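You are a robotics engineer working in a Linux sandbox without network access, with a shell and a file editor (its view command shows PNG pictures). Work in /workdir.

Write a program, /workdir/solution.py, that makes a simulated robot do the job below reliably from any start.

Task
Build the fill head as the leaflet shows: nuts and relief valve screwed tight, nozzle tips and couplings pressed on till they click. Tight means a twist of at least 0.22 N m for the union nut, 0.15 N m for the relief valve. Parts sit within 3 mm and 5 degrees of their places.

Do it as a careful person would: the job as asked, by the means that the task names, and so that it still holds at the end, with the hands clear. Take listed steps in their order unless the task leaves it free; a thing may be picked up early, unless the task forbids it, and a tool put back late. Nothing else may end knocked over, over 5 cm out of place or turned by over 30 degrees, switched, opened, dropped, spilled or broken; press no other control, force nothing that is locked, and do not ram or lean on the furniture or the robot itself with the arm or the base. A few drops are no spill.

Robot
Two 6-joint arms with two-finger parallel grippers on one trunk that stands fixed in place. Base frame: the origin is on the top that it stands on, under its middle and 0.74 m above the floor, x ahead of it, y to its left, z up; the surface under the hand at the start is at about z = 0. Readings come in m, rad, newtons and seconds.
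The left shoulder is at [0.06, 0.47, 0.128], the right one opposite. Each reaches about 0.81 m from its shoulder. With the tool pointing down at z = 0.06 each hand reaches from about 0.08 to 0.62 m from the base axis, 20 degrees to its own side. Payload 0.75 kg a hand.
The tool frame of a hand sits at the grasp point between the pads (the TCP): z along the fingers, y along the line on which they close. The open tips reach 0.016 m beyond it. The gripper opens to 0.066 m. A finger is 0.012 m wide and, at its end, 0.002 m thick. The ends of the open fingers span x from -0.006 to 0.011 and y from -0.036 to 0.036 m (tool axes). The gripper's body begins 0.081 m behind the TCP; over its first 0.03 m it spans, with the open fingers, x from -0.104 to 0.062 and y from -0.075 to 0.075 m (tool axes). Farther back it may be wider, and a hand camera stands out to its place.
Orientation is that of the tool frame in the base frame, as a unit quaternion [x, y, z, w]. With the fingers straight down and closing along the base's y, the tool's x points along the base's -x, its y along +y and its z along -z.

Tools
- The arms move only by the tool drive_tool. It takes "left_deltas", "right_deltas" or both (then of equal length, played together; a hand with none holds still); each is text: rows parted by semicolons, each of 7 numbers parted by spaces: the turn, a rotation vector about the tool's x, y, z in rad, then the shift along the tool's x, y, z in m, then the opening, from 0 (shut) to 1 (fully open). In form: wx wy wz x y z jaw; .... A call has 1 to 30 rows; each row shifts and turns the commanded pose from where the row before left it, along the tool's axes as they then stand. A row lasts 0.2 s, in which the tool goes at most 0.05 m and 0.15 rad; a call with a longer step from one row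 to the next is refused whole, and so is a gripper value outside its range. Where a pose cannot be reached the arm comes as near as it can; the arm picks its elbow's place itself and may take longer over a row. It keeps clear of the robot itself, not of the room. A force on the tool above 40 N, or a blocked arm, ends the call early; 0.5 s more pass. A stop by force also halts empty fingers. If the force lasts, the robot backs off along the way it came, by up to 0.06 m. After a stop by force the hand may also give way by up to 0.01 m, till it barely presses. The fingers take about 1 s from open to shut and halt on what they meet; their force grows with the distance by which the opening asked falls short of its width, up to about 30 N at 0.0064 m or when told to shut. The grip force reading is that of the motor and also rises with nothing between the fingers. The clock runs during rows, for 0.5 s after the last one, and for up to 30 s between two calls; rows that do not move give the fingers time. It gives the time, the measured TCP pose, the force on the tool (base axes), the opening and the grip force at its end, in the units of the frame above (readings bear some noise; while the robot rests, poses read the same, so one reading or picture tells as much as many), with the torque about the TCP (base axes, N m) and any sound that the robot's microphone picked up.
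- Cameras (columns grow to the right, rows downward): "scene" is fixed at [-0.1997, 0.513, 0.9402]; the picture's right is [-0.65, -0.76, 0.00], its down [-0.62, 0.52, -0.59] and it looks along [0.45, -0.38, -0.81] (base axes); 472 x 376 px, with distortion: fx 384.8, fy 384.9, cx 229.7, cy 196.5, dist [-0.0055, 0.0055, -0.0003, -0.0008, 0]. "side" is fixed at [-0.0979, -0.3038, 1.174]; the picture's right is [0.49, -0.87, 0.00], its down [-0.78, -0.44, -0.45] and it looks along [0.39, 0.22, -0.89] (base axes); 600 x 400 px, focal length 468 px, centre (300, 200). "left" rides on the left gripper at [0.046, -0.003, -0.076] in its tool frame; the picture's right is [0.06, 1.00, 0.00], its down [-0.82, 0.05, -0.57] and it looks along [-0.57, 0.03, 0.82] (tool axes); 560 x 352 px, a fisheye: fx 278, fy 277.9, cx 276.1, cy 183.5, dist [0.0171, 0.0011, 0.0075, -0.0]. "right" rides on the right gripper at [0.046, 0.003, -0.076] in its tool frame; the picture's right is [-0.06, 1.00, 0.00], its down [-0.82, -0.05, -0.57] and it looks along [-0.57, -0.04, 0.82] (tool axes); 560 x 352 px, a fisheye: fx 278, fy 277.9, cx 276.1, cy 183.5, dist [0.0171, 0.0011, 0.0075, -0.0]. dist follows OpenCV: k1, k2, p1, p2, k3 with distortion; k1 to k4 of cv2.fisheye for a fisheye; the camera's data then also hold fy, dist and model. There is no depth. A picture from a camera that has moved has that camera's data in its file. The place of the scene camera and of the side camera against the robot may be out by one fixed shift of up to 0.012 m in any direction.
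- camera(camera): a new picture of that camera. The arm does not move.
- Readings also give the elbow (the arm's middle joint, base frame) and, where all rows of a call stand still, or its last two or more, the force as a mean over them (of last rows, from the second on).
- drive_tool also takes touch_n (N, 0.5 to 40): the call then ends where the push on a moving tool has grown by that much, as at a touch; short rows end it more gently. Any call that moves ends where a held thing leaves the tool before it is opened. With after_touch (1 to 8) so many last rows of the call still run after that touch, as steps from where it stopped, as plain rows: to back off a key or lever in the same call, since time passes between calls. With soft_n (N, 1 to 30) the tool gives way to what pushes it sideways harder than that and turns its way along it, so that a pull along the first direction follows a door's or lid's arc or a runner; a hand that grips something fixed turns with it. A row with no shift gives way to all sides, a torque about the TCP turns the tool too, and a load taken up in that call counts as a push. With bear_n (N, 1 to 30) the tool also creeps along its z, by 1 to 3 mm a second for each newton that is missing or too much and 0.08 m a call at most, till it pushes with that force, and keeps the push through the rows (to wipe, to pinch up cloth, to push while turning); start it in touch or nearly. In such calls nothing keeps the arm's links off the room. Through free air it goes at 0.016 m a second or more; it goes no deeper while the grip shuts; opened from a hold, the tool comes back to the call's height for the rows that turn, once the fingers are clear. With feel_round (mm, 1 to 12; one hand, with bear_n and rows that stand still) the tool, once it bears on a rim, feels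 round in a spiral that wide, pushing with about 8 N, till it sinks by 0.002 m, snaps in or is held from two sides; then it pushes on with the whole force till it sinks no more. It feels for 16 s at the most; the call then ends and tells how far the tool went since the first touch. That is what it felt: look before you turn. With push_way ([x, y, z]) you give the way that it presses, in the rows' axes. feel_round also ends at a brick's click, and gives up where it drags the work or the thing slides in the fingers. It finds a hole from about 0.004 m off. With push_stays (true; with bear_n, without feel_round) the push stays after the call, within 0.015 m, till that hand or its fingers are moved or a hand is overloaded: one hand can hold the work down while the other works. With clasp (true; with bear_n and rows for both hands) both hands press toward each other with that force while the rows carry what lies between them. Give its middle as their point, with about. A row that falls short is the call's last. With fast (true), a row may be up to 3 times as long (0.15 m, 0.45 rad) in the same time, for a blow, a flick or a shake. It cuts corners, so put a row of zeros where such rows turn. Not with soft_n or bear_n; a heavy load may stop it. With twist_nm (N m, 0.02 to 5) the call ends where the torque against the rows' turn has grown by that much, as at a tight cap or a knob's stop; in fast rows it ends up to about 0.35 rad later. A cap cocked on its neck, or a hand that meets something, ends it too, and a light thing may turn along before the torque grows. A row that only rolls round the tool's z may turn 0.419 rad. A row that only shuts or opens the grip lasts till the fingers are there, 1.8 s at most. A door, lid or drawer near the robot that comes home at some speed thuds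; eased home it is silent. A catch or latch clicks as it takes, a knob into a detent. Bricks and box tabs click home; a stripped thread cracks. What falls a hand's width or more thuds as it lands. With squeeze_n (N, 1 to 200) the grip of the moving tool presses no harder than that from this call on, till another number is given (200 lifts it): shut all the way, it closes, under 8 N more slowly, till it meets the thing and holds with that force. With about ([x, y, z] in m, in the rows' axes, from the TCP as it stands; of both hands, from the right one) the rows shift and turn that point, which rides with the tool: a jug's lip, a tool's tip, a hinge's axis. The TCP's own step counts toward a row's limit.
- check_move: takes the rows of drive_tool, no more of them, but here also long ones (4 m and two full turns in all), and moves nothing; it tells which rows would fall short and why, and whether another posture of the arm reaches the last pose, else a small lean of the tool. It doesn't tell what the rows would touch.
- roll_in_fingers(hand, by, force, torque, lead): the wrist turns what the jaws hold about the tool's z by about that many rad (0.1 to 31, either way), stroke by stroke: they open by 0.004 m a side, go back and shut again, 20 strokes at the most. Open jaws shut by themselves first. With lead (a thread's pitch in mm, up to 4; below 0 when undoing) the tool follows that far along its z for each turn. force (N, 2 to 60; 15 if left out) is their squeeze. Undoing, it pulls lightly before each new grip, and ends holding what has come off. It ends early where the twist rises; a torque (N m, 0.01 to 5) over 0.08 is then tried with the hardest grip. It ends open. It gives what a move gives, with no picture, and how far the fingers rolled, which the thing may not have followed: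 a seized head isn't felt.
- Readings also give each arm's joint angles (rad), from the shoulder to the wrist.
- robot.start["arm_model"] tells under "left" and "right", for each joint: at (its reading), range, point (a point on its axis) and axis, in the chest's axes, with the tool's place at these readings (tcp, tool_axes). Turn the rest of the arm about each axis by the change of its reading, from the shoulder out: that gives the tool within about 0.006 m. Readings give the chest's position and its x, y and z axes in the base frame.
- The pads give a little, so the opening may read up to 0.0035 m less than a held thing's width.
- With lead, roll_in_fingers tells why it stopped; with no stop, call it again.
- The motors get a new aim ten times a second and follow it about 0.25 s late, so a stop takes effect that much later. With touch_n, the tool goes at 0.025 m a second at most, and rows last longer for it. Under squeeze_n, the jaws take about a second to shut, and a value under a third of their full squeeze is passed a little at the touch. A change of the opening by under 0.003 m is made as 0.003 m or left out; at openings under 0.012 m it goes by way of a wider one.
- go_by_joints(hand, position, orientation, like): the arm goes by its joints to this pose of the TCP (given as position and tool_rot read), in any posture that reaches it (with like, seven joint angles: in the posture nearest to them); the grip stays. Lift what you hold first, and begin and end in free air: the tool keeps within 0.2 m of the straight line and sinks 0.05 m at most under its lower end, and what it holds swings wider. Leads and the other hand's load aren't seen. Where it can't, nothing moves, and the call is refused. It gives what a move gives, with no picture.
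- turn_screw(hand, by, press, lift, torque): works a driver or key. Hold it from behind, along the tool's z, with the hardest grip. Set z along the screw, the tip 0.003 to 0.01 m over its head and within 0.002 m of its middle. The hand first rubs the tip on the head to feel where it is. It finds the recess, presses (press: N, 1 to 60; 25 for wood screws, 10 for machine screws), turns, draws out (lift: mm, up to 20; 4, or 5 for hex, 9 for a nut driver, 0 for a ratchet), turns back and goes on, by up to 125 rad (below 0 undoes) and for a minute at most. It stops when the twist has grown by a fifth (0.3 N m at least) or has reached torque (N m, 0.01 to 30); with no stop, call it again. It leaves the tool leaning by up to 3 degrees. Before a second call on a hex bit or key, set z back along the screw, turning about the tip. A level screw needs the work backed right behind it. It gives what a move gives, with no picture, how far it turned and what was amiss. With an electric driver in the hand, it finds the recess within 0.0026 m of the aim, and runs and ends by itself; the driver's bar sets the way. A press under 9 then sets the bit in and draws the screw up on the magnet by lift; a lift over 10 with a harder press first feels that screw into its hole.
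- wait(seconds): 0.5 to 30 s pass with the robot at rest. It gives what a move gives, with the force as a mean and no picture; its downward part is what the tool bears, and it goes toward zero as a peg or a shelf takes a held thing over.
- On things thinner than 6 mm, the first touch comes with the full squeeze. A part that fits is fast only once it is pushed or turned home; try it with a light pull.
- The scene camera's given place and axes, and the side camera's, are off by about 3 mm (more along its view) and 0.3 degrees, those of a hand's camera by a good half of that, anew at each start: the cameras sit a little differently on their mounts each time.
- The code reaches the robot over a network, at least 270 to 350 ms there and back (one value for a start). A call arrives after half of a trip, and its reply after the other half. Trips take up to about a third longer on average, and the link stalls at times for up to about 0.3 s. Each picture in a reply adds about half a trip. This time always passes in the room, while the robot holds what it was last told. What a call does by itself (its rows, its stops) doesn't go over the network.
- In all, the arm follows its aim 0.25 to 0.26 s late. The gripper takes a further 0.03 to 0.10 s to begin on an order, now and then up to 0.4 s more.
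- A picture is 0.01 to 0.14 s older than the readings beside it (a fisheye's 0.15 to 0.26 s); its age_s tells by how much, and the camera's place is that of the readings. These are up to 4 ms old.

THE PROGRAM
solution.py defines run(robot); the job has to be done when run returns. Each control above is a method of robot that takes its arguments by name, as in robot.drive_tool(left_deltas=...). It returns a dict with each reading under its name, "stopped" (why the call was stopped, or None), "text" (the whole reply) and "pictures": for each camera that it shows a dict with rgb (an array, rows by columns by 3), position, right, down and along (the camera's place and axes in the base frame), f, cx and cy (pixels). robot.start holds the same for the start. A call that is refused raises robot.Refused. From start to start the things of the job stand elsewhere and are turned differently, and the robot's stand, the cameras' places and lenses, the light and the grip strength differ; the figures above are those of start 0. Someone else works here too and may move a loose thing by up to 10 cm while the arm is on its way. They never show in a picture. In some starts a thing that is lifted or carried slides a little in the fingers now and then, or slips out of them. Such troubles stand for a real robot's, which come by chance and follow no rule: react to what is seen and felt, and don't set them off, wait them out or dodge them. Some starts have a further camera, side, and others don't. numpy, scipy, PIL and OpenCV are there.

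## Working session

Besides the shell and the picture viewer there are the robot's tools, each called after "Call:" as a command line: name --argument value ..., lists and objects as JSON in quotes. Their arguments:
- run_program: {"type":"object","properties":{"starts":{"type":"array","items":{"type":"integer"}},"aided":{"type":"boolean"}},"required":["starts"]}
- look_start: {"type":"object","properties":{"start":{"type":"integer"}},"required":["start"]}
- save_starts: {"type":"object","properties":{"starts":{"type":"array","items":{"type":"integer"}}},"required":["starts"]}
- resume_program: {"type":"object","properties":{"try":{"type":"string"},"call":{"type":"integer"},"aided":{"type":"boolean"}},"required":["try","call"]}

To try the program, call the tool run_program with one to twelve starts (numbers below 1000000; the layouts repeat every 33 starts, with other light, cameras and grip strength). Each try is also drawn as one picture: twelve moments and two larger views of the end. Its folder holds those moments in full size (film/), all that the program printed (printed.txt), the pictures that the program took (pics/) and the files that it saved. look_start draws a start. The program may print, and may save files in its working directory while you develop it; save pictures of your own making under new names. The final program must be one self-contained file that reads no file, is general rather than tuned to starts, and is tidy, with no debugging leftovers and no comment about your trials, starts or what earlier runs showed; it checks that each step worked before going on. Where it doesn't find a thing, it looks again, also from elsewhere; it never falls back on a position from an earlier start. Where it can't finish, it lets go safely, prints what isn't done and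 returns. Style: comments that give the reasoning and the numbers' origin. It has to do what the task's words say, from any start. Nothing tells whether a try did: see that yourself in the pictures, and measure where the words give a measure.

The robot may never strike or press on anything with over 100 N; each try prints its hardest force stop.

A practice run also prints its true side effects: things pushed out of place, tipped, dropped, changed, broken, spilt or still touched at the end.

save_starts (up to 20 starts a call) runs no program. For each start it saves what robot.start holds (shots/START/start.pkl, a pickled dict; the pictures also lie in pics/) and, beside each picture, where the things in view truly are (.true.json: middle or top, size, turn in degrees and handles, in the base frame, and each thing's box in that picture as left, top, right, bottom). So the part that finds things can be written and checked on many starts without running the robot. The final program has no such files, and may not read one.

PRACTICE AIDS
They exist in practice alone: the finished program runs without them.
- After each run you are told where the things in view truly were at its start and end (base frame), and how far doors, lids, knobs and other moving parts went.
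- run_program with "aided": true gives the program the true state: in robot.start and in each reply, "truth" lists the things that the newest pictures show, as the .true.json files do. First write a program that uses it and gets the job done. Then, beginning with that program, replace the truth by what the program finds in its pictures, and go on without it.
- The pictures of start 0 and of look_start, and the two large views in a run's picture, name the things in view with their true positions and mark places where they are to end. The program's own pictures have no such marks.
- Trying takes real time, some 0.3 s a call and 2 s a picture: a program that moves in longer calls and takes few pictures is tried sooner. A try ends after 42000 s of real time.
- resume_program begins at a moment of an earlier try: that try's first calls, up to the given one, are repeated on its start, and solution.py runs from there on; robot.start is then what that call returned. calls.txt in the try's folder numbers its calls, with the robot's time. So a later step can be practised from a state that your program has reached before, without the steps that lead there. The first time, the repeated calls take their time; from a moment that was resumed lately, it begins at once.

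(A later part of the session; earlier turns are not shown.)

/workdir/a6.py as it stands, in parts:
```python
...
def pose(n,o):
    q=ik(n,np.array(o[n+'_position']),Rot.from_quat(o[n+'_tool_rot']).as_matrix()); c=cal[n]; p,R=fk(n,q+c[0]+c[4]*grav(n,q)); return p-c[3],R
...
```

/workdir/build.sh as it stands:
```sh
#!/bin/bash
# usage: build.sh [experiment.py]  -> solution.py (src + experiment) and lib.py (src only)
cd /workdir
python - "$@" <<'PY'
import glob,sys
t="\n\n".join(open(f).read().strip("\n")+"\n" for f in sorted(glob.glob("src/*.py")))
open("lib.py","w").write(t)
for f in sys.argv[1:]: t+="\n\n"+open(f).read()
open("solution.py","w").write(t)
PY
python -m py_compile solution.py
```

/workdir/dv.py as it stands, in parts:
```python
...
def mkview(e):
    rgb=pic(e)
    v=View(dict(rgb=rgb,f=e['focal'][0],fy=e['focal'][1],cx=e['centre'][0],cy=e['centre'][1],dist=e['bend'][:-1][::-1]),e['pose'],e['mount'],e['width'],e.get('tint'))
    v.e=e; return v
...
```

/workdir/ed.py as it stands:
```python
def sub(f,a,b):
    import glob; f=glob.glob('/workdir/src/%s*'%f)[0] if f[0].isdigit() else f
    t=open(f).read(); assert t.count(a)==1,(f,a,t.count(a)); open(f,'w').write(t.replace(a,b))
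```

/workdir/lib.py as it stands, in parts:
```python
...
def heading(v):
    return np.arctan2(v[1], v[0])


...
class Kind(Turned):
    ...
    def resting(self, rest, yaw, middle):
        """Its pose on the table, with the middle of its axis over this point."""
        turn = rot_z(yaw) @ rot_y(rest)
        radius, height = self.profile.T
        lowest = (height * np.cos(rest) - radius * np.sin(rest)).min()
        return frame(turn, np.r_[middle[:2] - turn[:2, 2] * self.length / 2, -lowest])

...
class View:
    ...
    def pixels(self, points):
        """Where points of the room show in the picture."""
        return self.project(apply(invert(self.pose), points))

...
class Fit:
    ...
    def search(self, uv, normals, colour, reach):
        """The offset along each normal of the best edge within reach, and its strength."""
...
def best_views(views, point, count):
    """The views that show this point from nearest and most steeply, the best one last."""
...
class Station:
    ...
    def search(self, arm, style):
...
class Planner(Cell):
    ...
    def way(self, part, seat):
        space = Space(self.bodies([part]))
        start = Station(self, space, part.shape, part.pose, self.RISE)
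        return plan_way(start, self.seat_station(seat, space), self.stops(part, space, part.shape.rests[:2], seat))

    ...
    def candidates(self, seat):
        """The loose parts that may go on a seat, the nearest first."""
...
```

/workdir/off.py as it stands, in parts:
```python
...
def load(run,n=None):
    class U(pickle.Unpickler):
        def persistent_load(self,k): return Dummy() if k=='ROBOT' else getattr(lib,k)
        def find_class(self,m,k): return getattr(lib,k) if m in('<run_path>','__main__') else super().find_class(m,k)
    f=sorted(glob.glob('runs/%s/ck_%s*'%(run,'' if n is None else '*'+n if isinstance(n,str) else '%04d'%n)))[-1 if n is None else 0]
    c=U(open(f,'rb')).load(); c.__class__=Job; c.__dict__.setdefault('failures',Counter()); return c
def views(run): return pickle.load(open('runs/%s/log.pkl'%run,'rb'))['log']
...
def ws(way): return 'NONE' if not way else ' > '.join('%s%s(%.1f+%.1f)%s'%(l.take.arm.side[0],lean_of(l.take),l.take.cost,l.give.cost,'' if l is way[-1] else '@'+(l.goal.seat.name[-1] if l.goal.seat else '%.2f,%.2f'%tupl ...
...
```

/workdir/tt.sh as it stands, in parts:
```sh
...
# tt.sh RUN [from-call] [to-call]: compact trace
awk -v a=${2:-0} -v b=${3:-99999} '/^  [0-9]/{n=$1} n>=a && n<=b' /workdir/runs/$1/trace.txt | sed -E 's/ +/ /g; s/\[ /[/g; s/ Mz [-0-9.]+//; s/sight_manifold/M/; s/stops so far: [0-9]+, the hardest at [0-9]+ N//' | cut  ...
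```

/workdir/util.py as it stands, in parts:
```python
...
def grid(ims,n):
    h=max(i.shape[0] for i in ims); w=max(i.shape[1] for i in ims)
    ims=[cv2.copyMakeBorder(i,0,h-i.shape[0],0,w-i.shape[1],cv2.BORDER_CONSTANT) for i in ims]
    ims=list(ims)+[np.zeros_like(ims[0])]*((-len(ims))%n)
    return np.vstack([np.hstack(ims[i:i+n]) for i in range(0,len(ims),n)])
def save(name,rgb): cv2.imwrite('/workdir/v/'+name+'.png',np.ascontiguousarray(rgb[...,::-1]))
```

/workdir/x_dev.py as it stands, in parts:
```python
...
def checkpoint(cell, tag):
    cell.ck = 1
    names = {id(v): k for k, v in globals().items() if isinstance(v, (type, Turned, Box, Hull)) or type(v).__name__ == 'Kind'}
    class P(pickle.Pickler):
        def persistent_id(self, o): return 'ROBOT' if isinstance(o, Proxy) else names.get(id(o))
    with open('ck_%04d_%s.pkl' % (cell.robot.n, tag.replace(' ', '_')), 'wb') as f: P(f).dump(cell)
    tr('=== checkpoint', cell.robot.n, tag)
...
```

```bash
cd /workdir; grep -c ^OK v/t24.txt; grep ^BAD v/t24.txt | cut -c1-150; for s in 9 10 11; do echo "=== $s"; awk '/^DROP/{print} /^STOCK/{c++} c==2 && /^STOCK|^   part|^   true/{print}' runs/042_start$s/trace.txt | sed -E 's/ +/ /g; s/\[ /[/g; s/\.([] ])/\1/g; s/ shade.*//; s/(union|can|nozzle|fill|relief) //' | tr '\n' ';' | sed 's/; part /; /g; s/; true /; T /g; s/;DROP /; D /g'; echo; done
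```

```text
492
BAD 039_start5 coupling 95 [ 286. -566.] gap 123  r-90(0.2+0.2) r-90(0.2+0.2) r-90(0.2+0.2) r-90(0.2+0.2) r-90(0.2+0.2) 40s
BAD 038_start2 union nut 180 [347. 135.] gap 9  7s
BAD 039_start6 coupling 95 [ 164. -139.] gap 78  r-90(0.2+0.2) r-90(0.2+0.2) r-90(0.2+0.2) r-90(0.2+0.2) r-90(0.2+0.2) 53s
BAD 038_start2 can bell 63 [ 148. -391.] gap 1  0s
BAD 038_start2 can bell 180 [ 200. -471.] gap 14  11s
BAD 038_start1 union nut 0 [355. 124.] gap 3  1s
BAD 039_start5 can bell 63 [ 631. -217.] gap 18  0s
BAD 038_start1 union nut 180 [458.  51.] gap 18  12s
BAD 039_start6 coupling 95 [ -14. -256.] gap 92  r-90(0.2+0.2) r-90(0.2+0.2) r-90(0.2+0.2) r-90(0.2+0.2) r-90(0.2+0.2) 35s
BAD 039_start7 fill tube 93 [313. 356.] gap 2  0s
=== 9
DROP valve [444.5 -150.4 96 ]; D tube [347.8 261.2 131.4]; D nut [156.2 252.4 75.2]; D nut [585 212.2 56.6]; D nut [551.6 104.3 97.9]; D nut [225.9 -107.3 60.9]; D bell [343.3 -324.6 45.9]; D bell [600.3 -437.3 163.9]; D bell [276 -375.1 68 ]; D tip [141.8 -153 58.7]; D tip [509.2 -301.9 80 ]; D coupling [370.3 -492.1 94.2];STOCK 331 744s cpu 46 mem 278 views 74..109 missing [] rack 1 leaflet 2; tube [381 222 66] tilt 0; tip [232 -489 10] tilt 90; tube [349 306 66] tilt 0; coupling [15 392 12] tilt 95; tube [335 347 65] tilt 1; nut [160 237 9] tilt 0; bell [437 -348 21] tilt 62; bell [502 -33 15] tilt 1; bell [345 -324 15] tilt 0; tip [135 -145 9] tilt 90; tip [521 -286 10] tilt 90; nut [533 102 10] tilt 1; bell [280 -357 15] tilt 0; nut [595 214 9] tilt 1; tip [384 -396 10] tilt 90; valve [455 -191 12] tilt 91; coupling [404 -552 12] tilt 95; nut [230 -105 10] tilt 1; tube [130 -404 8] tilt 93; T bell [282 -361 15] tilt 0; T bell [348 -327 15] tilt 0; T bell [440 -352 21] tilt 63; T bell [506 -34 15] tilt 0; T tube [336 347 66] tilt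 0; T tube [352 261 78] tilt 0; T tube [351 305 66] tilt 0; T tube [383 221 66] tilt 0; T tip [138 -146 9] tilt 90; T tip [235 -492 9] tilt 90; T tip [387 -398 9] tilt 90; T tip [525 -289 9] tilt 90; T nut [161 236 9] tilt 0; T nut [232 -106 9] tilt 0; T nut [534 101 9] tilt 0; T nut [596 213 9] tilt 0;
=== 10
DROP valve [142.1 -348.8 100.8]; D tube [418.3 379.8 63.7]; D tube [470.7 253.8 72.9]; D nut [234.5 318.4 46.2]; D nut [387.1 74 38.9]; D nut [321.6 469.4 92.3]; D nut [407 147.6 74.7]; D bell [503.9 -324.4 41.7]; D bell [460.3 -138.3 59.7]; D bell [256.2 -224.4 77.5]; D bell [392.9 -44 92.5]; D tip [582.2 -316.4 132.7]; D tip [431.1 -369.1 112.6]; D coupling [203.9 29.7 51.6];STOCK 336 789s cpu 55 mem 274 views 77..112 missing ['bell'] rack 1 leaflet 2; tube [452 296 65] tilt 0; tip [402 -314 10] tilt 90; tube [433 339 66] tilt 0; tip [183 -136 10] tilt 90; nut [352 507 9] tilt 180; tip [578 -330 10] tilt 90; nut [389 75 9] tilt 0; nut [276 381 8] tilt 180; nut [408 144 9] tilt 0; bell [468 -339 21] tilt 64; bell [247 -165 18] tilt 180; tube [417 381 66] tilt 0; coupling [213 13 12] tilt 95; tube [469 257 64] tilt 0; tip [369 -357 9] tilt 90; valve [139 -337 13] tilt 91; coupling [21 -560 11] tilt 95;
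=== 11
DROP valve [231.8 -264 88.4]; D tube [439.8 362 130.3]; D tube [416 400.3 48.1]; D nut [412.4 9.2 77.3]; D nut [89.2 115 81.6]; D nut [164.9 128.4 52.7]; D nut [290.6 233.5 59.3]; D bell [271.7 -351.9 55.3]; D bell [395 -91 45.3]; D bell [188.1 -67.4 46.2]; D tip [466.5 -173.6 99.5]; D tip [248.9 -302.3 100.4]; D tip [279 -209.8 60.6]; D coupling [392.5 -189.7 102.6]; D coupling [467.9 -43.8 80.3];STOCK 363 836s cpu 73 mem 276 views 80..115 missing ['bell'] rack 1 leaflet 2; tube [460 324 65] tilt 0; tube [483 285 66] tilt 0; bell [277 -373 15] tilt 0; tip [444 -152 9] tilt 90; nut [170 125 9] tilt 0; nut [89 124 9] tilt 0; bell [199 -66 14] tilt 0; nut [292 220 9] tilt 0; nut [382 75 10] tilt 180; tip [439 -378 9] tilt 90; valve [424 -332 18] tilt 0; coupling [351 -275 12] tilt 95; tip [279 -258 9] tilt 90; tip [101 -307 9] tilt 90; tube [437 363 65] tilt 0; tube [414 402 66] tilt 0; coupling [22 -381 12] tilt 95;
```

```bash
cd /workdir; rm -rf runs/042*/pics
ls runs/042_start9/film | tr '\n' ' '; for s in 12 13 14; do echo "=== $s"; awk '/^DROP/{print} /^STOCK/{c++} c==2 && /^STOCK|^   part|^   true/{print}' runs/042_start$s/trace.txt | sed -E 's/ +/ /g; s/\[ /[/g; s/\.([] ])/\1/g; s/ shade.*//; s/(union|can|nozzle|fill|relief) //' | tr '\n' ';' | sed 's/; part /; /g; s/; true /; T /g; s/;DROP /; D /g; s/ tilt /:/g' | sed -E 's/\.[0-9]//g'; echo; done
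python - <<'E'
from PIL import Image
ims=[Image.open('/workdir/runs/042_start%d/film.png'%s) for s in range(9,15)]
W=Image.new('RGB',(3*502,2*400))
for k,im in enumerate(ims): W.paste(im.crop((69,600,571,1000)),((k%3)*502,(k//3)*400))
W.save('/workdir/v/m.png')
E
```

```text
00_0s.png 01_53s.png 02_119s.png 03_244s.png 04_390s.png 05_597s.png 06_796s.png 07_985s.png 08_1223s.png 09_1673s.png 10_2065s.png 11_2464s.png === 12
DROP valve [375 -439 103]; D tube [369 302 53]; D nut [347 73 95]; D nut [218 385 70]; D nut [161 149 53 ]; D nut [78 47 44]; D bell [317 -456 51]; D bell [375 -68 37]; D bell [42 -232 93]; D bell [208 48 96]; D tip [375 -305 62]; D tip [353 -248 48]; D tip [413 -363 120];STOCK 350 793s cpu 62 mem 279 views 75.10 missing [] rack 1 leaflet 2; tube [380 347 64]:0; tip [155 -202 10]:90; tube [353 263 64]:0; tube [341 220 65]:0; coupling [397 -205 12]:95; coupling [100 -318 11]:96; bell [324 -452 15]:0; nut [351 69 9]:0; nut [98 45 9]:0; nut [162 149 9]:0; nut [208 386 9]:0; tip [557 -467 9]:90; tip [403 -295 9]:90; tip [344 -251 9]:90; bell [132 96 14]:180; bell [-32 -209 14]:180; bell [359 -38 21]:64; valve [287 -356 12]:90; tube [725 -366 9]:93;
=== 13
DROP valve [143 -229 108]; D tube [434 171 107]; D tube [441 261 121]; D tube [436 214 76]; D nut [122 311 95]; D nut [232 -75 74]; D nut [292 195 60]; D nut [211 424 38]; D bell [277 -517 41]; D bell [268 -310 51]; D bell [422 -104 71]; D bell [414 -237 52 ]; D tip [563 -314 96]; D tip [495 -372 152]; D coupling [414 -408 106];STOCK 346 761s cpu 55 mem 275 views 79.14 missing ['nut'] rack 1 leaflet 2; tip [217 -474 9]:90; tip [214 -226 9]:89; tube [424 127 65]:0; coupling [392 -40 11]:96; bell [421 -108 15]:0; tip [564 -306 9]:90; bell [276 -523 15]:0; bell [413 -234 15]:0; bell [286 -289 15]:0; nut [121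 311 9]:0; tip [504 -393 9]:90; nut [210 421 9]:0; nut [238 -73 10]:1; coupling [381 -432 24]:0; valve [155 -236 12]:91; tube [362 238 8]:93; tube [336 190 8]:93; tube [362 269 8]:93;
=== 14
DROP valve [370 -236 55]; D tube [393 392 49]; D tube [411 301 91]; D nut [196 164 46]; D nut [434 126 46]; D nut [54 93 51]; D nut [314 349 54]; D bell [380 -340 39]; D bell [405 -83 73]; D bell [222 -109 71]; D bell [399 69 80]; D coupling [386 -421 90]; D coupling [494 -259 105];STOCK 331 747s cpu 49 mem 280 views 75.10 missing [] rack 1 leaflet 2; tip [416 -202 9]:90; tip [522 -16 8]:90; tip [259 -481 8]:90; tip [96 -134 9]:90; tube [400 349 65]:0; tube [415 261 65]:0; bell [379 -331 14]:0; nut [486 159 9]:180; bell [230 -113 14]:0; nut [41 94 9]:0; nut [190 162 9]:0; bell [401 80 14]:0; bell [393 -83 14]:0; nut [312 359 9]:0; tube [392 393 66]:0; coupling [308 -360 12]:95; valve [374 -166 12]:90; coupling [436 -296 12]:95; tube [334 291 8]:93; T bell [228 -115 15]:0; T bell [378 -333 15]:0; T bell [392 -85 15]:0; T bell [399 78 15]:0; T tube [347 294 20]:107; T tube [390 392 66]:0; T tube [398 347 66]:0; T tube [414 259 66]:0; T tip [95 -136 9]:90; T tip [258 -484 9]:90; T tip [415 -204 9]:90; T tip [521 -17 9]:90; T nut [39 92 9]:0; T nut [188 160 9]:0; T nut [311 358 9]:0; T nut [486 157 9]:180;
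```

View /workdir/v/m.png

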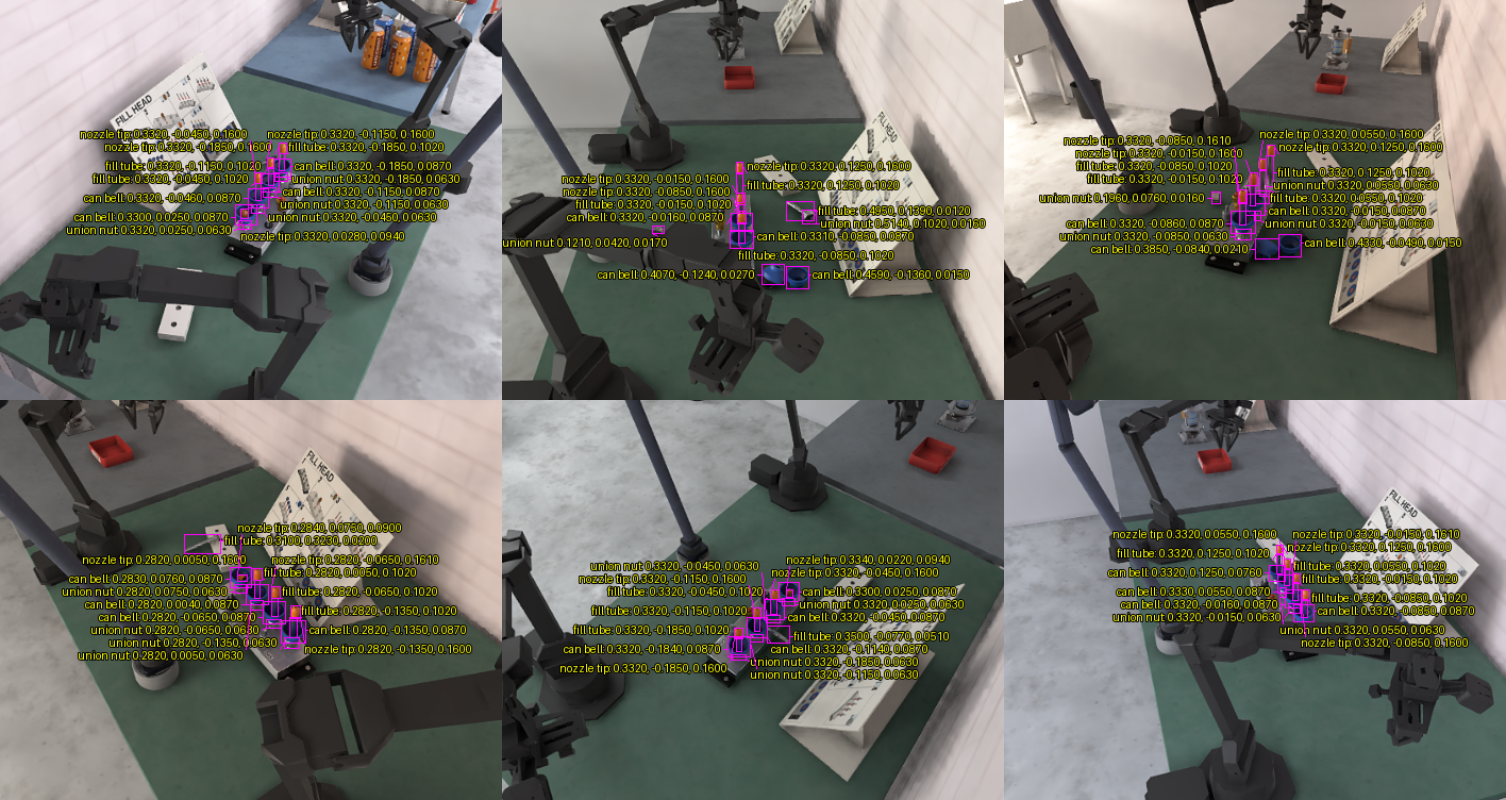

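```bash
cd /workdir; cat sv.py; awk '/^DONE union nut 2/{p=1} /^DONE can bell 4/{p=0} p' runs/042_start14/trace.txt | grep -vE "^   part (can|noz|coup|fill|rel)|sight_manifold|refine" | awk '/^=== checkpoint.*trouble/{s=1} /^STOCK/{s=0} !s || /SINK|TROUB|loose|held/' | sed -E 's/ +/ /g; s/\[ /[/g; s/ Mz [-0-9.]+//' | cut -c1-130 | grep -vE "^ [0-9]+ .*F \[.*\] $" | head -70
```

```text
# usage: sv.py run "indices" "(x0,x1,y0,y1,k)" [who] -> v/m.png of the logged views
from dv import *
L=pickle.load(open('runs/'+sys.argv[1]+'/log.pkl','rb'))['log']; idx=eval(sys.argv[2]) if len(sys.argv)>2 else range(len(L))
x0,x1,y0,y1,k=eval(sys.argv[3]) if len(sys.argv)>3 else (80,480,0,260,1); ims=[]; who=sys.argv[4] if len(sys.argv)>4 else ''
for i in idx:
    e=L[i]; im=cv2.resize(pic(e),None,fx=k,fy=k,interpolation=cv2.INTER_CUBIC)
    for w,S,*_ in e.get('fits',[]):
        if S is not None and who in w: dots(im,S[S[:,2]>0,:2],(0,255,0),0+(k>1.6),k); dots(im,S[S[:,2]==0,:2],(255,0,0),0+(k>1.6),k)
    im=np.ascontiguousarray(im[int(y0*k):int(y1*k),int(x0*k):int(x1*k)]); cv2.putText(im,'%d %s'%(i,e['tag']),(3,14),0,.5,(255,255,0),1); ims.append(im)
util.save('m',util.grid(ims,min(len(ims),max(1,1650//ims[0].shape[1]))))
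DONE union nut 2 554 1192s cpu 87 mem 280
=== checkpoint 554 union nut 2
WAY union nut 1 [486. 159. 9.] NONE
WAY clearing ('union nut', 'left', '125/0/0.5', '2.9', array([176., 8.]))
 v148 sight_loose n60 sh0.71 q0.62 d [1.8 0.8 0.4] ax [-0.6 -1.2 0. ]
 v149 held n42 q0.41/0.42 
 v150 held n31 q0.26/0.17 
SINK union nut False 2.9 of -1.0 F12
 v151 sight_loose n30 sh0.36 q0.26 d [0.8 -3.2 -0.2] ax [0.7 0.5 1.5]
TROUBLE the union nut is not where it was < sight_loose lay_down put_down bring step
STOCK 644 1404s cpu 113 mem 280 views 152..187 missing [] rack 1 leaflet 2
 part union nut [180. 7. 17.] tilt 90 shade 1.10
WAY union nut 1 [180. 7. 17.] l-62(1.2+2.0)
 v188 sight_loose n34 sh0.51 q0.45 d [5.5 -6.1 0.5] ax [-0.8 -0.5 -1.7]
 v189 held n10 q0.27/0.27 
 v190 held n4 q0.13/0.31 pad [1.2 -0. -7.4] lean -7.1 SLID
 v191 held n12 q0.16/0.29 
SINK union nut False 106.5 of 0.0 F14
 v192 held n18 q0.22/0.36 
SINK union nut False 106.1 of 0.0 F15
 v193 held n18 q0.20/0.31 
SINK union nut False 105.9 of 0.0 F14
 v194 held n17 q0.19/0.25 
SINK union nut False 104.9 of 0.0 F15
 v195 held n19 q0.23/0.29 
 v196 held n19 q0.20/0.32 
SINK union nut False 104.8 of 0.0 F15
 v197 held n9 q0.12/0.35 SLID
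SINK union nut False 104.8 of 0.0 F14
 v198 held n12 q0.14/0.35 pad [3. -0. 1.4] lean 17.5 SLID
SINK union nut False 104.1 of 0.0 F11
TROUBLE the union nut 1 doesn't go on < insert fit bring step go_on
 v199 held n28 q0.27/0.82 pad [-3. 0.1 -0.3] lean -7.4 SLID
SINK union nut False 5.3 of -1.0 F14
 v200 sight_loose n23 sh0.88 q0.81 d [2.9 -5.5 1.4] ax [0.5 0.9 -0.3]
STOCK 787 1698s cpu 133 mem 359 views 201..236 missing [] rack 1 leaflet 2
 part union nut [179. -2. 9.] tilt 0 shade 1.54
WAY union nut 1 [179. -2. 9.] l-25(1.2+1.2)
 v237 sight_loose n20 sh0.30 q0.27 d [4.9 -1.7 0.2] ax [-0. 0.1 -0. ]
TROUBLE the union nut is not where it was < sight_loose take bring step go_on
STOCK 864 1885s cpu 150 mem 418 views 238..273 missing [] rack 1 leaflet 2
 part union nut [180. -2. 9.] tilt 0 shade 1.60
WAY can bell 4 [393. -83. 14.] r12(0.5+0.3)
 v274 sight_loose n144 sh0.97 q0.86 d [-0.2 -0.2 0.6] ax [0. -0.1 0. ]
 v275 held n146 q0.83/0.83 pad [-0.1 0. -0.4] lean 0.3 
 v276 held n136 q0.77/0.77 
SINK can bell True 0.5 of 0.0 F14
 v277 gauge n130 sh0.97 q0.88 d [0.1 0.3 0.2] ax [0.1 0.5 -0. ]
GAUGE can bell 4 [0.1 0.3 0.8] ax [0.1 0.5]
```

```bash
cd /workdir; python sv.py 042_start14 "[148,149,150,151,188,189,190,199,200,237]" "(200,360,70,230,2)" ""
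```

```text
(no output)
```

View /workdir/v/m.png

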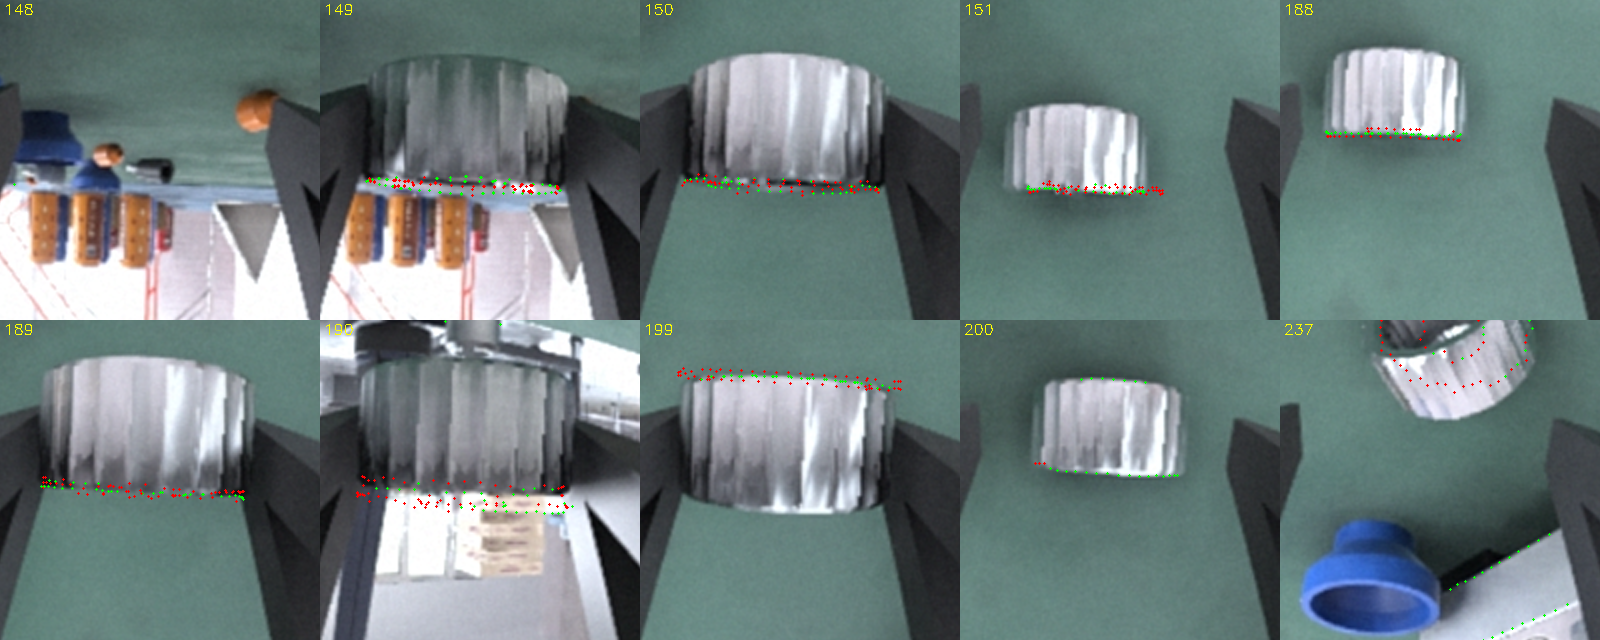

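```bash
cd /workdir; cat > bv.py <<'E'
# bv.py RUN:a:b:x,y,z ... -> crops round a point in the best survey views
from off import *
def crops(spec,n=6,R=45,size=260):
    run,a,b,p=spec.split(':'); p=np.array(eval(p))*1e-3; L=views(run); V=[mkview(L[i]) for i in range(int(a),int(b)+1)]; out=[]
    for v in best_views(V,p,n)[::-1]:
        uv=v.pixels(p); k=size/2/R; M=np.array([[k,0,size/2-k*uv[0]],[0,k,size/2-k*uv[1]]])
        im=cv2.warpAffine(v.rgb,M,(size,size),flags=cv2.INTER_CUBIC).clip(0,255).astype(np.uint8); cv2.putText(im,'%s %d'%(run[-2:],int(a)+V.index(v)),(3,14),0,.5,(255,255,0),1); out.append(im)
    return out
if __name__=='__main__': util.save('m',util.grid(sum((crops(s) for s in sys.argv[1:]),[]),6))
E
for s in 9 10 11 12 13 14; do echo $s $(grep ^STOCK runs/042_start$s/trace.txt | awk '{print $9}' | tr '\n' ' '); done; python bv.py 042_start12:75:109:310,323,20 042_start10:77:112:430,-130,20 042_start11:80:115:410,-65,20 042_start13:79:114:300,150,10
```

```text
9 14..48 74..109 209..244 209..280 209..316
10 14..47 77..112 77..148 77..184 190..222 190..258 190..294 335..370 335..406 335..442 444..479 444..515 444..551 558..593 558..629 558..665 671..703 671..739 671..775 777..812 777..848 777..884 886..921 886..957 886..993 1002..1037 1002..1073 1002..1109 1138..1173 1138..1209 1138..1244 1263..1298 1263..1334 1263..1370 1389..1424 1389..1460 1389..1496
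11 14..47 80..115 80..151 80..187 227..262 227..298 227..334 351..386 351..422 351..458 464..499 464..535 464..571 625..660 625..696 625..732 734..769 734..805 734..841 843..878 843..914 843..950
12 14..48 75..110 151..186 187..222 257..292 302..337 372..407 421..456 421..492 421..528
13 14..48 79..114 79..150 165..200 165..236 165..272 289..324 289..360 289..396 499..534 499..570 499..606
14 14..48 75..110 152..187 201..236 238..273
```

View /workdir/v/m.png

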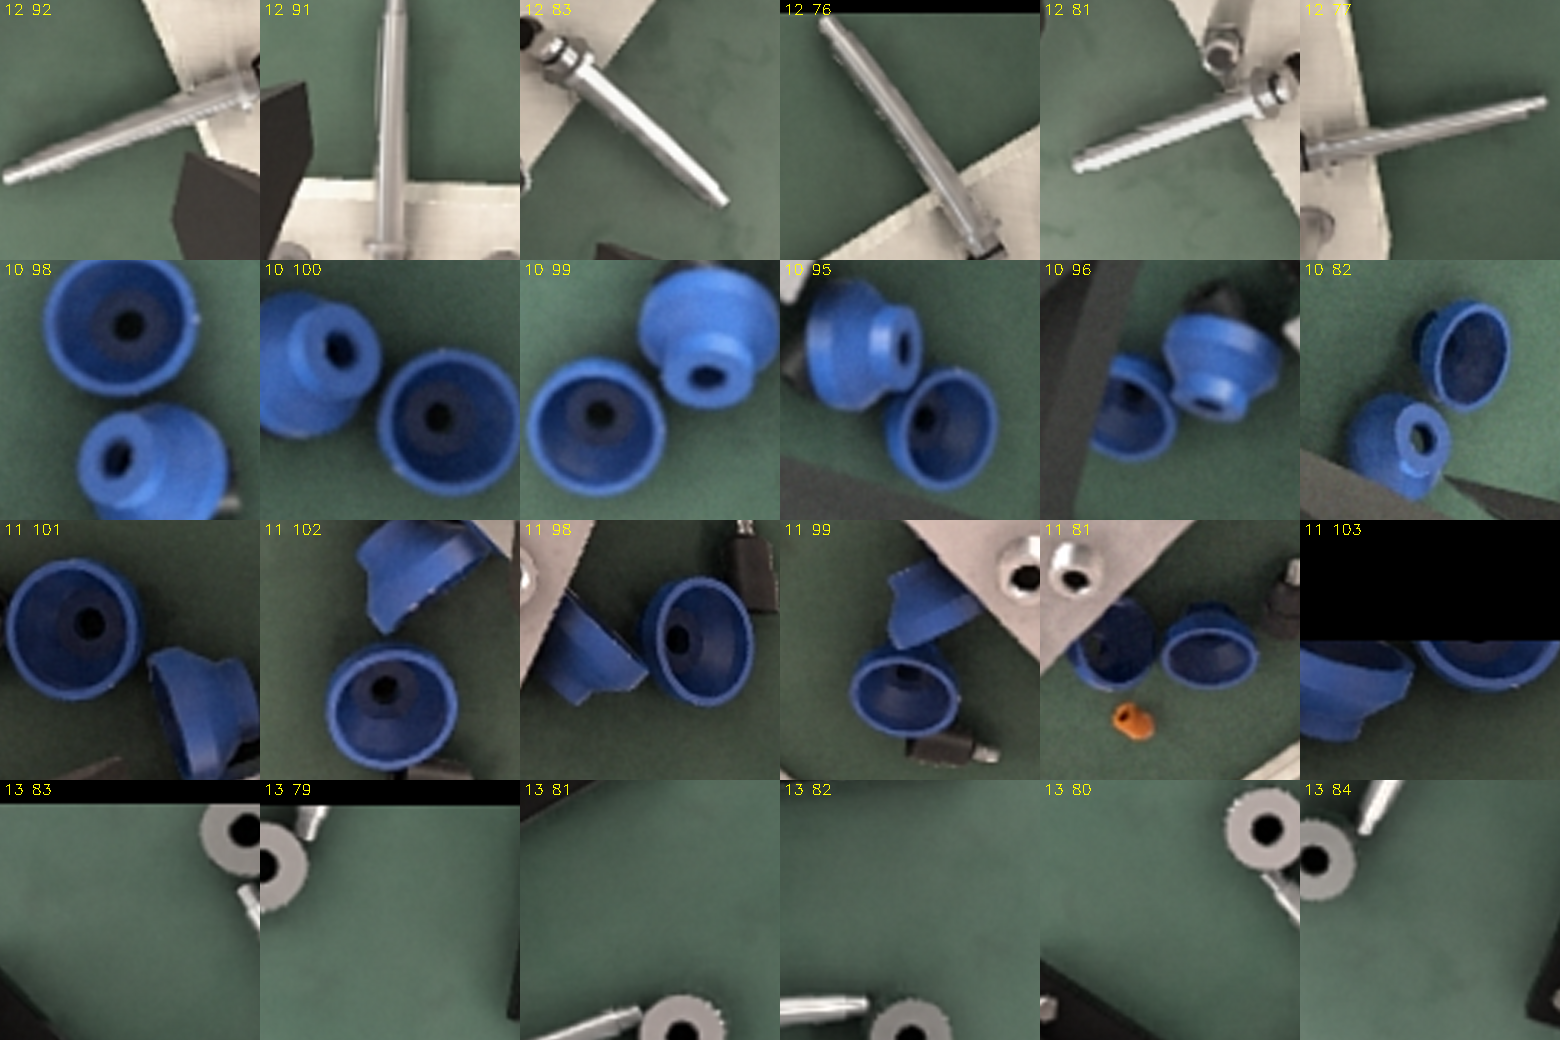

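```bash
cd /workdir; cat > seg.sh <<'E'
#!/bin/bash
# seg.sh RUN 'from-pattern' 'to-pattern' [moves]: events between two lines, surveys left out
awk -v a="$2" -v b="$3" '$0~a{p=1} p{print} p&&$0~b{exit}' /workdir/runs/$1/trace.txt | grep -vE "^   (part|true)|refine" | awk '/^=== checkpoint.*trouble/{s=1} /^STOCK/{s=0} !s || /SINK|TROUB|loose|held|INSP|GAUGE/' | sed -E 's/ +/ /g; s/\[ /[/g; s/ Mz [-0-9.]+//; s/sight_manifold/M/; s/stops so far: [0-9]+, the hardest at [0-9]+ N//' | cut -c1-${W:-130} | if [ -z "$4" ]; then grep -vE "^ [0-9]+ .*F \[.*\] $| M n"; else cat; fi
E
chmod +x seg.sh; ./seg.sh 042_start13 "^DONE fill tube 4" "TROUBLE" 1 | head -50;  ./seg.sh 042_start13 "^TROUBLE the fill tube 3" "DONE fill tube 2" | head -40; ./seg.sh 042_start14 "^DONE fill tube 2" "DONE fill tube 1"
```

```text
DONE fill tube 4 465 1035s cpu 71 mem 372
=== checkpoint 465 fill tube 4
WAY fill tube 3 [336. 190. 8.] l62(4.3+1.8)
 466 1041s r [299 -600 271] off [-0.7 -0. 0.8] w21.6 g0 F [7 -2 5] 
 468 1050s l [369 180 57] off [0.5 -1. -0.3] w22.1 g0 F [-9 7 0] 
 v159 M n25 sh0.89 q0.82 d [-0.3 -1.1 0.4] ax [0.3 0.3 -0. ]
 v159 sight_loose n43 sh0.45 q0.39 d [3.6 -4.4 -1.7] ax [0.3 1.1 0.7]
 470 1053s l [371 179 22] off [-1.7 0. 0.8] w22.1 g0 F [2 -1 4] 
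 471 1055s l [373 178 21] off [-0. -0.7 0.1] w22.1 g0 F [2 -2 2] 
 472 1056s l [373 178 20] off [0.1 -0.4 3.1] w22.1 g0 F [10 -7 14] 
 473 1058s l [374 182 20] off [1.3 3.7 2.9] w9.1 g31 F [1 3 11] 
 474 1060s l [374 180 55] off [1.7 1.8 -1.9] w8.8 g31 F [0 0 -7] 
 v160 held n17 q0.17/0.30 
 476 1066s l [319 -108 162] off [-3.4 -1.4 -0. ] w8.8 g31 F [0 -3 3] 
 477 1067s l [321 -107 151] off [-0.7 -0.2 -0.8] w8.8 g31 F [0 -2 3] 
 v161 M n45 sh0.94 q0.78 d [0.2 -0.6 -0.1] ax [0. 0.1 -0. ]
 v161 held n16 q0.14/0.27 
 479 1069s l [324 -105 150] off [1.9 1.3 -1.6] w8.8 g31 F [0 2 1] 
 480 1071s l [321 -104 148] off [-0.8 2.2 -4.1] w8.8 g31 F [0 -4 3] 
 481 1073s l [322 -108 153] off [-0.1 -1.3 0.7] w8.8 g31 F [-1 7 1] 
 482 1074s l [321 -109 148] off [-0.5 -2.3 3.1] w8.8 g31 F [0 -2 3] 
 483 1075s l [321 -108 144] off [-0.9 -2.1 3.7] w8.8 g31 F [0 -2 3] 
 484 1077s l [321 -108 140] off [-1. -2.1 2.8] w8.8 g31 F [-1 3 3] 
 485 1078s l [321 -108 135] off [-0.7 -2.1 2.2] w8.8 g31 F [-1 1 2] 
SINK fill tube True -1.6 of 0.0 F2
 486 1079s l [321 -109 133] off [-1.3 -2.3 0.1] w21.8 g0 F [-1 3 2] 
 v162 M n73 sh0.53 q0.47 d [-0.1 0.3 0.3] ax [-0.1 -0.1 -0. ]
 v162 gauge n35 sh0.27 q0.26 d [-0.8 0.4 3.9] ax [1.3 2. -0.1]
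TROUBLE the fill tube 3 isn't seen on its seat < gauge fit bring step go_on
TROUBLE the fill tube 3 isn't seen on its seat < gauge fit bring step go_on
TROUBLE the fill tube 3 isn't seen on its seat < gauge inspect recover go_on run
INSPECT False
STOCK 569 1267s cpu 86 mem 372 views 165..200 missing ['fill tube'] rack 1 leaflet 2
STOCK 643 1438s cpu 98 mem 375 views 165..236 missing ['fill tube'] rack 1 leaflet 2
STOCK 717 1613s cpu 112 mem 474 views 165..272 missing [] rack 1 leaflet 2
WAY fill tube 3 [364. 238. 8.] l106(2.6+2.2) > l-62(2.8+1.6)
 v273 sight_loose n59 sh0.44 q0.39 d [2. -5.6 0.3] ax [0.3 0.8 -0.2]
 v274 held n66 q0.39/0.47 
 v275 held n55 q0.31/0.53 pad [-11.6 -0.1 3.7] lean -11.0 SLID
SINK fill tube True -2.3 of -1.0 F3
 v276 sight_loose n118 sh0.75 q0.63 d [1. 2.8 -1.4] ax [0.2 -0.3 0.3]
WAY fill tube 3 [161. 23. 8.] l-62(3.0+1.6)
 v277 sight_loose n99 sh0.75 q0.65 d [-0.1 -0.6 -2.2] ax [0. -0.1 0.2]
 v278 held n85 q0.59/0.59 pad [-2.1 0.3 1.5] lean -1.8 
 v279 held n66 q0.50/0.67 pad [0.9 0.1 -2.1] lean 4.2 SLID
 v280 held n86 q0.74/0.75 
SINK fill tube True 0.9 of 0.0 F5
 v281 gauge n87 sh0.83 q0.76 d [0. -0. -0.7] ax [0.5 -0.2 -0. ]
GAUGE fill tube 3 [0. -0. 0.2] ax [0.5 -0.2]
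DONE fill tube 3 756 1696s cpu 115 mem 474
=== checkpoint 756 fill tube 3
WAY fill tube 2 [361. 273. 8.] l-62(3.6+1.6)
 v282 sight_loose n47 sh0.39 q0.36 d [7.6 -5.1 1.2] ax [0.2 1.3 -0.3]
 v283 held n40 q0.36/0.56 pad [0.5 0.6 20. ] lean -5.7 SLID
 v284 held n69 q0.46/0.61 pad [7.8 0.7 -5.9] lean -9.6 SLID
 v285 held n72 q0.55/0.55 
SINK fill tube True -0.5 of 0.0 F3
 v286 gauge n30 sh0.30 q0.30 d [-0.1 -1.6 0.2] ax [-0.5 -3. -0.1]
TROUBLE the fill tube 2 isn't seen on its seat < gauge fit bring step go_on
TROUBLE the fill tube 2 isn't seen on its seat < gauge inspect recover go_on run
INSPECT False
STOCK 858 1915s cpu 132 mem 474 views 289..324 missing ['fill tube'] rack 1 leaflet 2
STOCK 932 2091s cpu 144 mem 474 views 289..360 missing ['fill tube'] rack 1 leaflet 2
STOCK 1006 2270s cpu 161 mem 474 views 289..396 missing ['fill tube'] rack 1 leaflet 2
WAY fill tube 2 [427. -86. 8.] NONE
WAY clearing ('fill tube', 'right', '90/0/0.8', '4.1', array([132., 68.]))
 v397 sight_loose n96 sh0.76 q0.63 d [8.7 4.1 -0.4] ax [0.3 -0.9 0.1]
 v398 held n114 q0.60/0.59 pad [-0.4 0.5 -0.2] lean -0.1 
 v399 held n92 q0.47/0.53 
DONE fill tube 2 427 934s cpu 54 mem 280
=== checkpoint 427 fill tube 2
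WAY fill tube 1 [392. 393. 66.] l-12(0.3+0.3)
 v130 sight_loose n105 sh0.88 q0.77 d [-2.4 0.2 -0.3] ax [-0.4 0.2 -0. ]
 v131 held n116 q0.71/0.71 pad [-0.5 0.1 0.4] lean -0.8 
 v132 held n112 q0.72/0.61 
 v133 held n118 q0.71/0.67 
SINK fill tube True -0.2 of 0.0 F9
 v134 gauge n115 sh0.83 q0.70 d [0.2 -0. 0. ] ax [-0. -0.1 -0. ]
GAUGE fill tube 1 [0.2 -0. -0.1] ax [-0. -0.1]
DONE fill tube 1 455 981s cpu 57 mem 280
```

```bash
cd /workdir; cat > st.py <<'E'
import re,sys,glob,collections,numpy as np
Q=collections.defaultdict(list); S=collections.defaultdict(list); Wd=collections.defaultdict(list); N=collections.defaultdict(list)
for f in sum((glob.glob('runs/%s*/trace.txt'%r) for r in sys.argv[1:]),[]):
    kind=None; first=False; w=0; tries=0
    for l in open(f):
        if l.startswith('WAY') and 'NONE' not in l and 'clearing' not in l: kind=' '.join(l.split()[1:3]); first=True; tries=0
        m=re.search(r' w(\S+) g',l)
        if m: w=float(m[1])
        m=re.search(r'sight_loose n\d+ sh\S+ q(\S+)',l)
        if m and first: S[kind].append(float(m[1]))
        m=re.search(r'held n\d+ q(\S+)/(\S+)',l)
        if m and first: Q[kind].append(max(float(m[1]),float(m[2]))); Wd[kind].append(w); first=False
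        if l.startswith('SINK') and 'of -1' not in l:
            tries+=1
            if 'True' in l: N[kind].append(tries)
for k in Q: print(k,len(Q[k]),'loose',np.sort(S[k])[:7],np.median(S[k]),'held',np.sort(Q[k])[:7],np.median(Q[k]),'w',np.percentile(Wd[k],[0,10,50,90,100]).round(1),'tries',np.bincount(N[k])[1:])
E
python st.py 038 039; python st.py 042
```

```text
relief valve 13 loose [0.02 0.04 0.5  0.59 0.62 0.63 0.73] 0.74 held [0.48 0.5  0.65 0.69 0.78 0.8  0.82] 0.82 w [24.4 24.5 24.8 24.8 34.4] tries [6]
fill tube 36 loose [0.6  0.61 0.67 0.67 0.69 0.69 0.69] 0.73 held [0.57 0.58 0.58 0.62 0.62 0.63 0.64] 0.73 w [10.5 10.5 10.5 10.6 10.6] tries [22  1  0  0  0  0  1]
union nut 38 loose [0.02 0.02 0.65 0.67 0.7  0.72 0.76] 0.84 held [0.43 0.61 0.61 0.63 0.67 0.69 0.73] 0.86 w [32.3 32.4 33.  33.3 33.4] tries [21  1  0  1]
can bell 39 loose [0.72 0.8  0.82 0.84 0.87 0.88 0.88] 0.93 held [0.77 0.79 0.8  0.8  0.81 0.81 0.82] 0.85 w [49.1 49.3 50.6 51.  51. ] tries [14  1  3  0  1  1]
nozzle tip 63 loose [0.78 0.81 0.81 0.81 0.82 0.82 0.82] 0.915 held [0.53 0.53 0.53 0.55 0.56 0.56 0.58] 0.68 w [16.4 16.5 16.8 17.  23.2] tries [16  1  0  1]
grey coupling 18 loose [0.4  0.66 0.67 0.68 0.69 0.7  0.74] 0.755 held [0.39 0.54 0.56 0.57 0.58 0.59 0.6 ] 0.65 w [23.1 23.3 23.7 23.8 23.9] tries [2 1 1]
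black coupling 15 loose [0.43 0.43 0.53 0.53 0.55 0.6  0.6 ] 0.62 held [0.52 0.55 0.6  0.6  0.62 0.63 0.64] 0.64 w [23.1 23.2 23.5 23.9 23.9] tries [3 0 0 0 0 1]
relief valve 13 loose [0.35 0.39 0.6  0.62 0.66 0.7  0.71] 0.72 held [0.37 0.73 0.74 0.74 0.74 0.74 0.83] 0.83 w [24.5 24.5 24.6 24.8 24.8] tries [5 0 1]
fill tube 35 loose [0.36 0.39 0.39 0.49 0.57 0.64 0.64] 0.72 held [0.3  0.41 0.47 0.56 0.59 0.61 0.62] 0.72 w [ 8.8 10.4 10.5 10.6 10.7] tries [23]
union nut 49 loose [0.11 0.12 0.24 0.25 0.26 0.27 0.29] 0.805 held [0.22 0.27 0.31 0.33 0.44 0.44 0.46] 0.77 w [32.4 32.5 33.  33.3 34. ] tries [19  1  1]
can bell 43 loose [0.03 0.07 0.2  0.32 0.74 0.76 0.84] 0.92 held [0.71 0.76 0.76 0.77 0.79 0.79 0.79] 0.85 w [49.3 49.5 50.4 51.  51.1] tries [20]
nozzle tip 76 loose [0.07 0.3  0.32 0.33 0.36 0.37 0.43] 0.87 held [0.28 0.29 0.32 0.37 0.42 0.49 0.5 ] 0.655 w [16.3 16.5 16.8 17.  17.2] tries [25]
grey coupling 18 loose [0.73 0.73 0.75 0.76 0.76 0.76 0.77] 0.78 held [0.56 0.59 0.6  0.65 0.67 0.67 0.67] 0.695 w [23.3 23.3 23.4 23.8 24. ] tries [6]
black coupling 11 loose [0.24 0.36 0.42 0.48 0.5  0.51 0.57] 0.58 held [0.58 0.58 0.6  0.62 0.63 0.65 0.66] 0.65 w [23.2 23.4 23.4 23.9 24. ] tries [3]
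```

```bash
cd /workdir; ./build.sh; cat > t25.py <<'E'
from off import *
c=load('039_start5','nozzle_tip_1'); seat=c.seats[17]; p=c.candidates(seat)[0]
for yaw in (0.3,2,3.5,5):
    p.pose=p.shape.resting(p.shape.rests[0],yaw,np.array([.286,-.566]))
    for k in range(3):
        w=c.way(p,seat); print(yaw,k,ws(w),[np.degrees([np.arccos(l.goal.pose[2,2]),heading(l.goal.pose[:3,2])]).round() for l in w[:-1]]); p.pose=w[0].goal.pose
        if len(w)==1: break
E
python t25.py; ./seg.sh 042_start10 "^DONE can bell 4" "TROUBLE" 1 | tail -22
```

```text
0.3 0 r37(3.9+1.8)@0.12,-0.12 > r0(0.5+2.3) [array([0., 0.])]
0.3 1 r0(0.5+2.3) []
2 0 r37(4.3+1.8)@0.12,-0.12 > r0(0.5+2.3) [array([0., 0.])]
2 1 r0(0.5+2.3) []
3.5 0 r90(0.3+0.2)@0.16,0.02 > r37(4.6+1.8)@0.28,-0.40 > r0(0.5+2.3) [array([ 95., -90.]), array([0., 0.])]
3.5 1 r37(4.6+1.8)@0.12,-0.12 > r0(0.5+2.3) [array([0., 0.])]
3.5 2 r0(0.5+2.3) []
5 0 r90(0.4+0.2)@0.16,0.02 > r37(4.6+1.8)@0.28,-0.40 > r0(0.5+2.3) [array([ 95., -90.]), array([0., 0.])]
5 1 r37(4.6+1.8)@0.12,-0.12 > r0(0.5+2.3) [array([0., 0.])]
5 2 r0(0.5+2.3) []
DONE can bell 4 2375 5607s cpu 450 mem 839
=== checkpoint 2375 can bell 4
WAY can bell 3 [247. -165. 21.] NONE
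WAY clearing ('can bell', 'right', '125/0/0.2', '2.6', array([140., -45.]))
 2376 5624s r [241 -169 77] off [-1.1 -1.3 -1.8] w62.4 g0 F [0 2 2] 
 v998 M n135 sh0.69 q0.55 d [1.2 -1.2 -0.9] ax [-0.1 0.1 -0. ]
 v998 sight_loose n32 sh0.46 q0.37 d [0.1 0.7 1.9] ax [0.3 0.5 -0. ]
 2378 5627s r [242 -165 44] off [0. 1. 1.2] w62.4 g0 F [1 2 5] 
 2379 5629s r [243 -165 43] off [0.6 1.1 1. ] w62.4 g0 F [2 0 4] 
 2380 5631s r [243 -167 43] off [0.8 -0.4 0.3] w62.4 g0 F [2 2 4] 
 2381 5632s r [242 -167 38] off [0.3 -0.2 -0.3] w62.4 g0 F [1 1 5] 
 2382 5634s r [243 -165 43] off [1.4 1.6 4.5] w33.9 g27 F [-1 -3 11] 
 2383 5636s r [241 -165 78] off [-1.3 1.4 -0.2] w29.1 g30 F [-1 1 -6] 
 v999 held n39 q0.29/0.82 pad [6.1 0.2 -5.7] lean -19.1 SLID
TROUBLE out of the right arm's reach < go_to lay_down put_down bring step
```

```bash
cd /workdir; python - <<'E'
from bv import *
util.save('m',util.grid(crops('042_start14:238:273:182,-6,16',10,22,160)+crops('042_start11:915:950:196,76,16',10,22,160)+crops('042_start10:1461:1496:121,42,16',10,22,160)+crops('042_start10:1461:1496:514,102,16',10,22,160)+crops('042_start13:571:606:350,-77,51',10,55,160),10))
E
```

```text
(no output)
```

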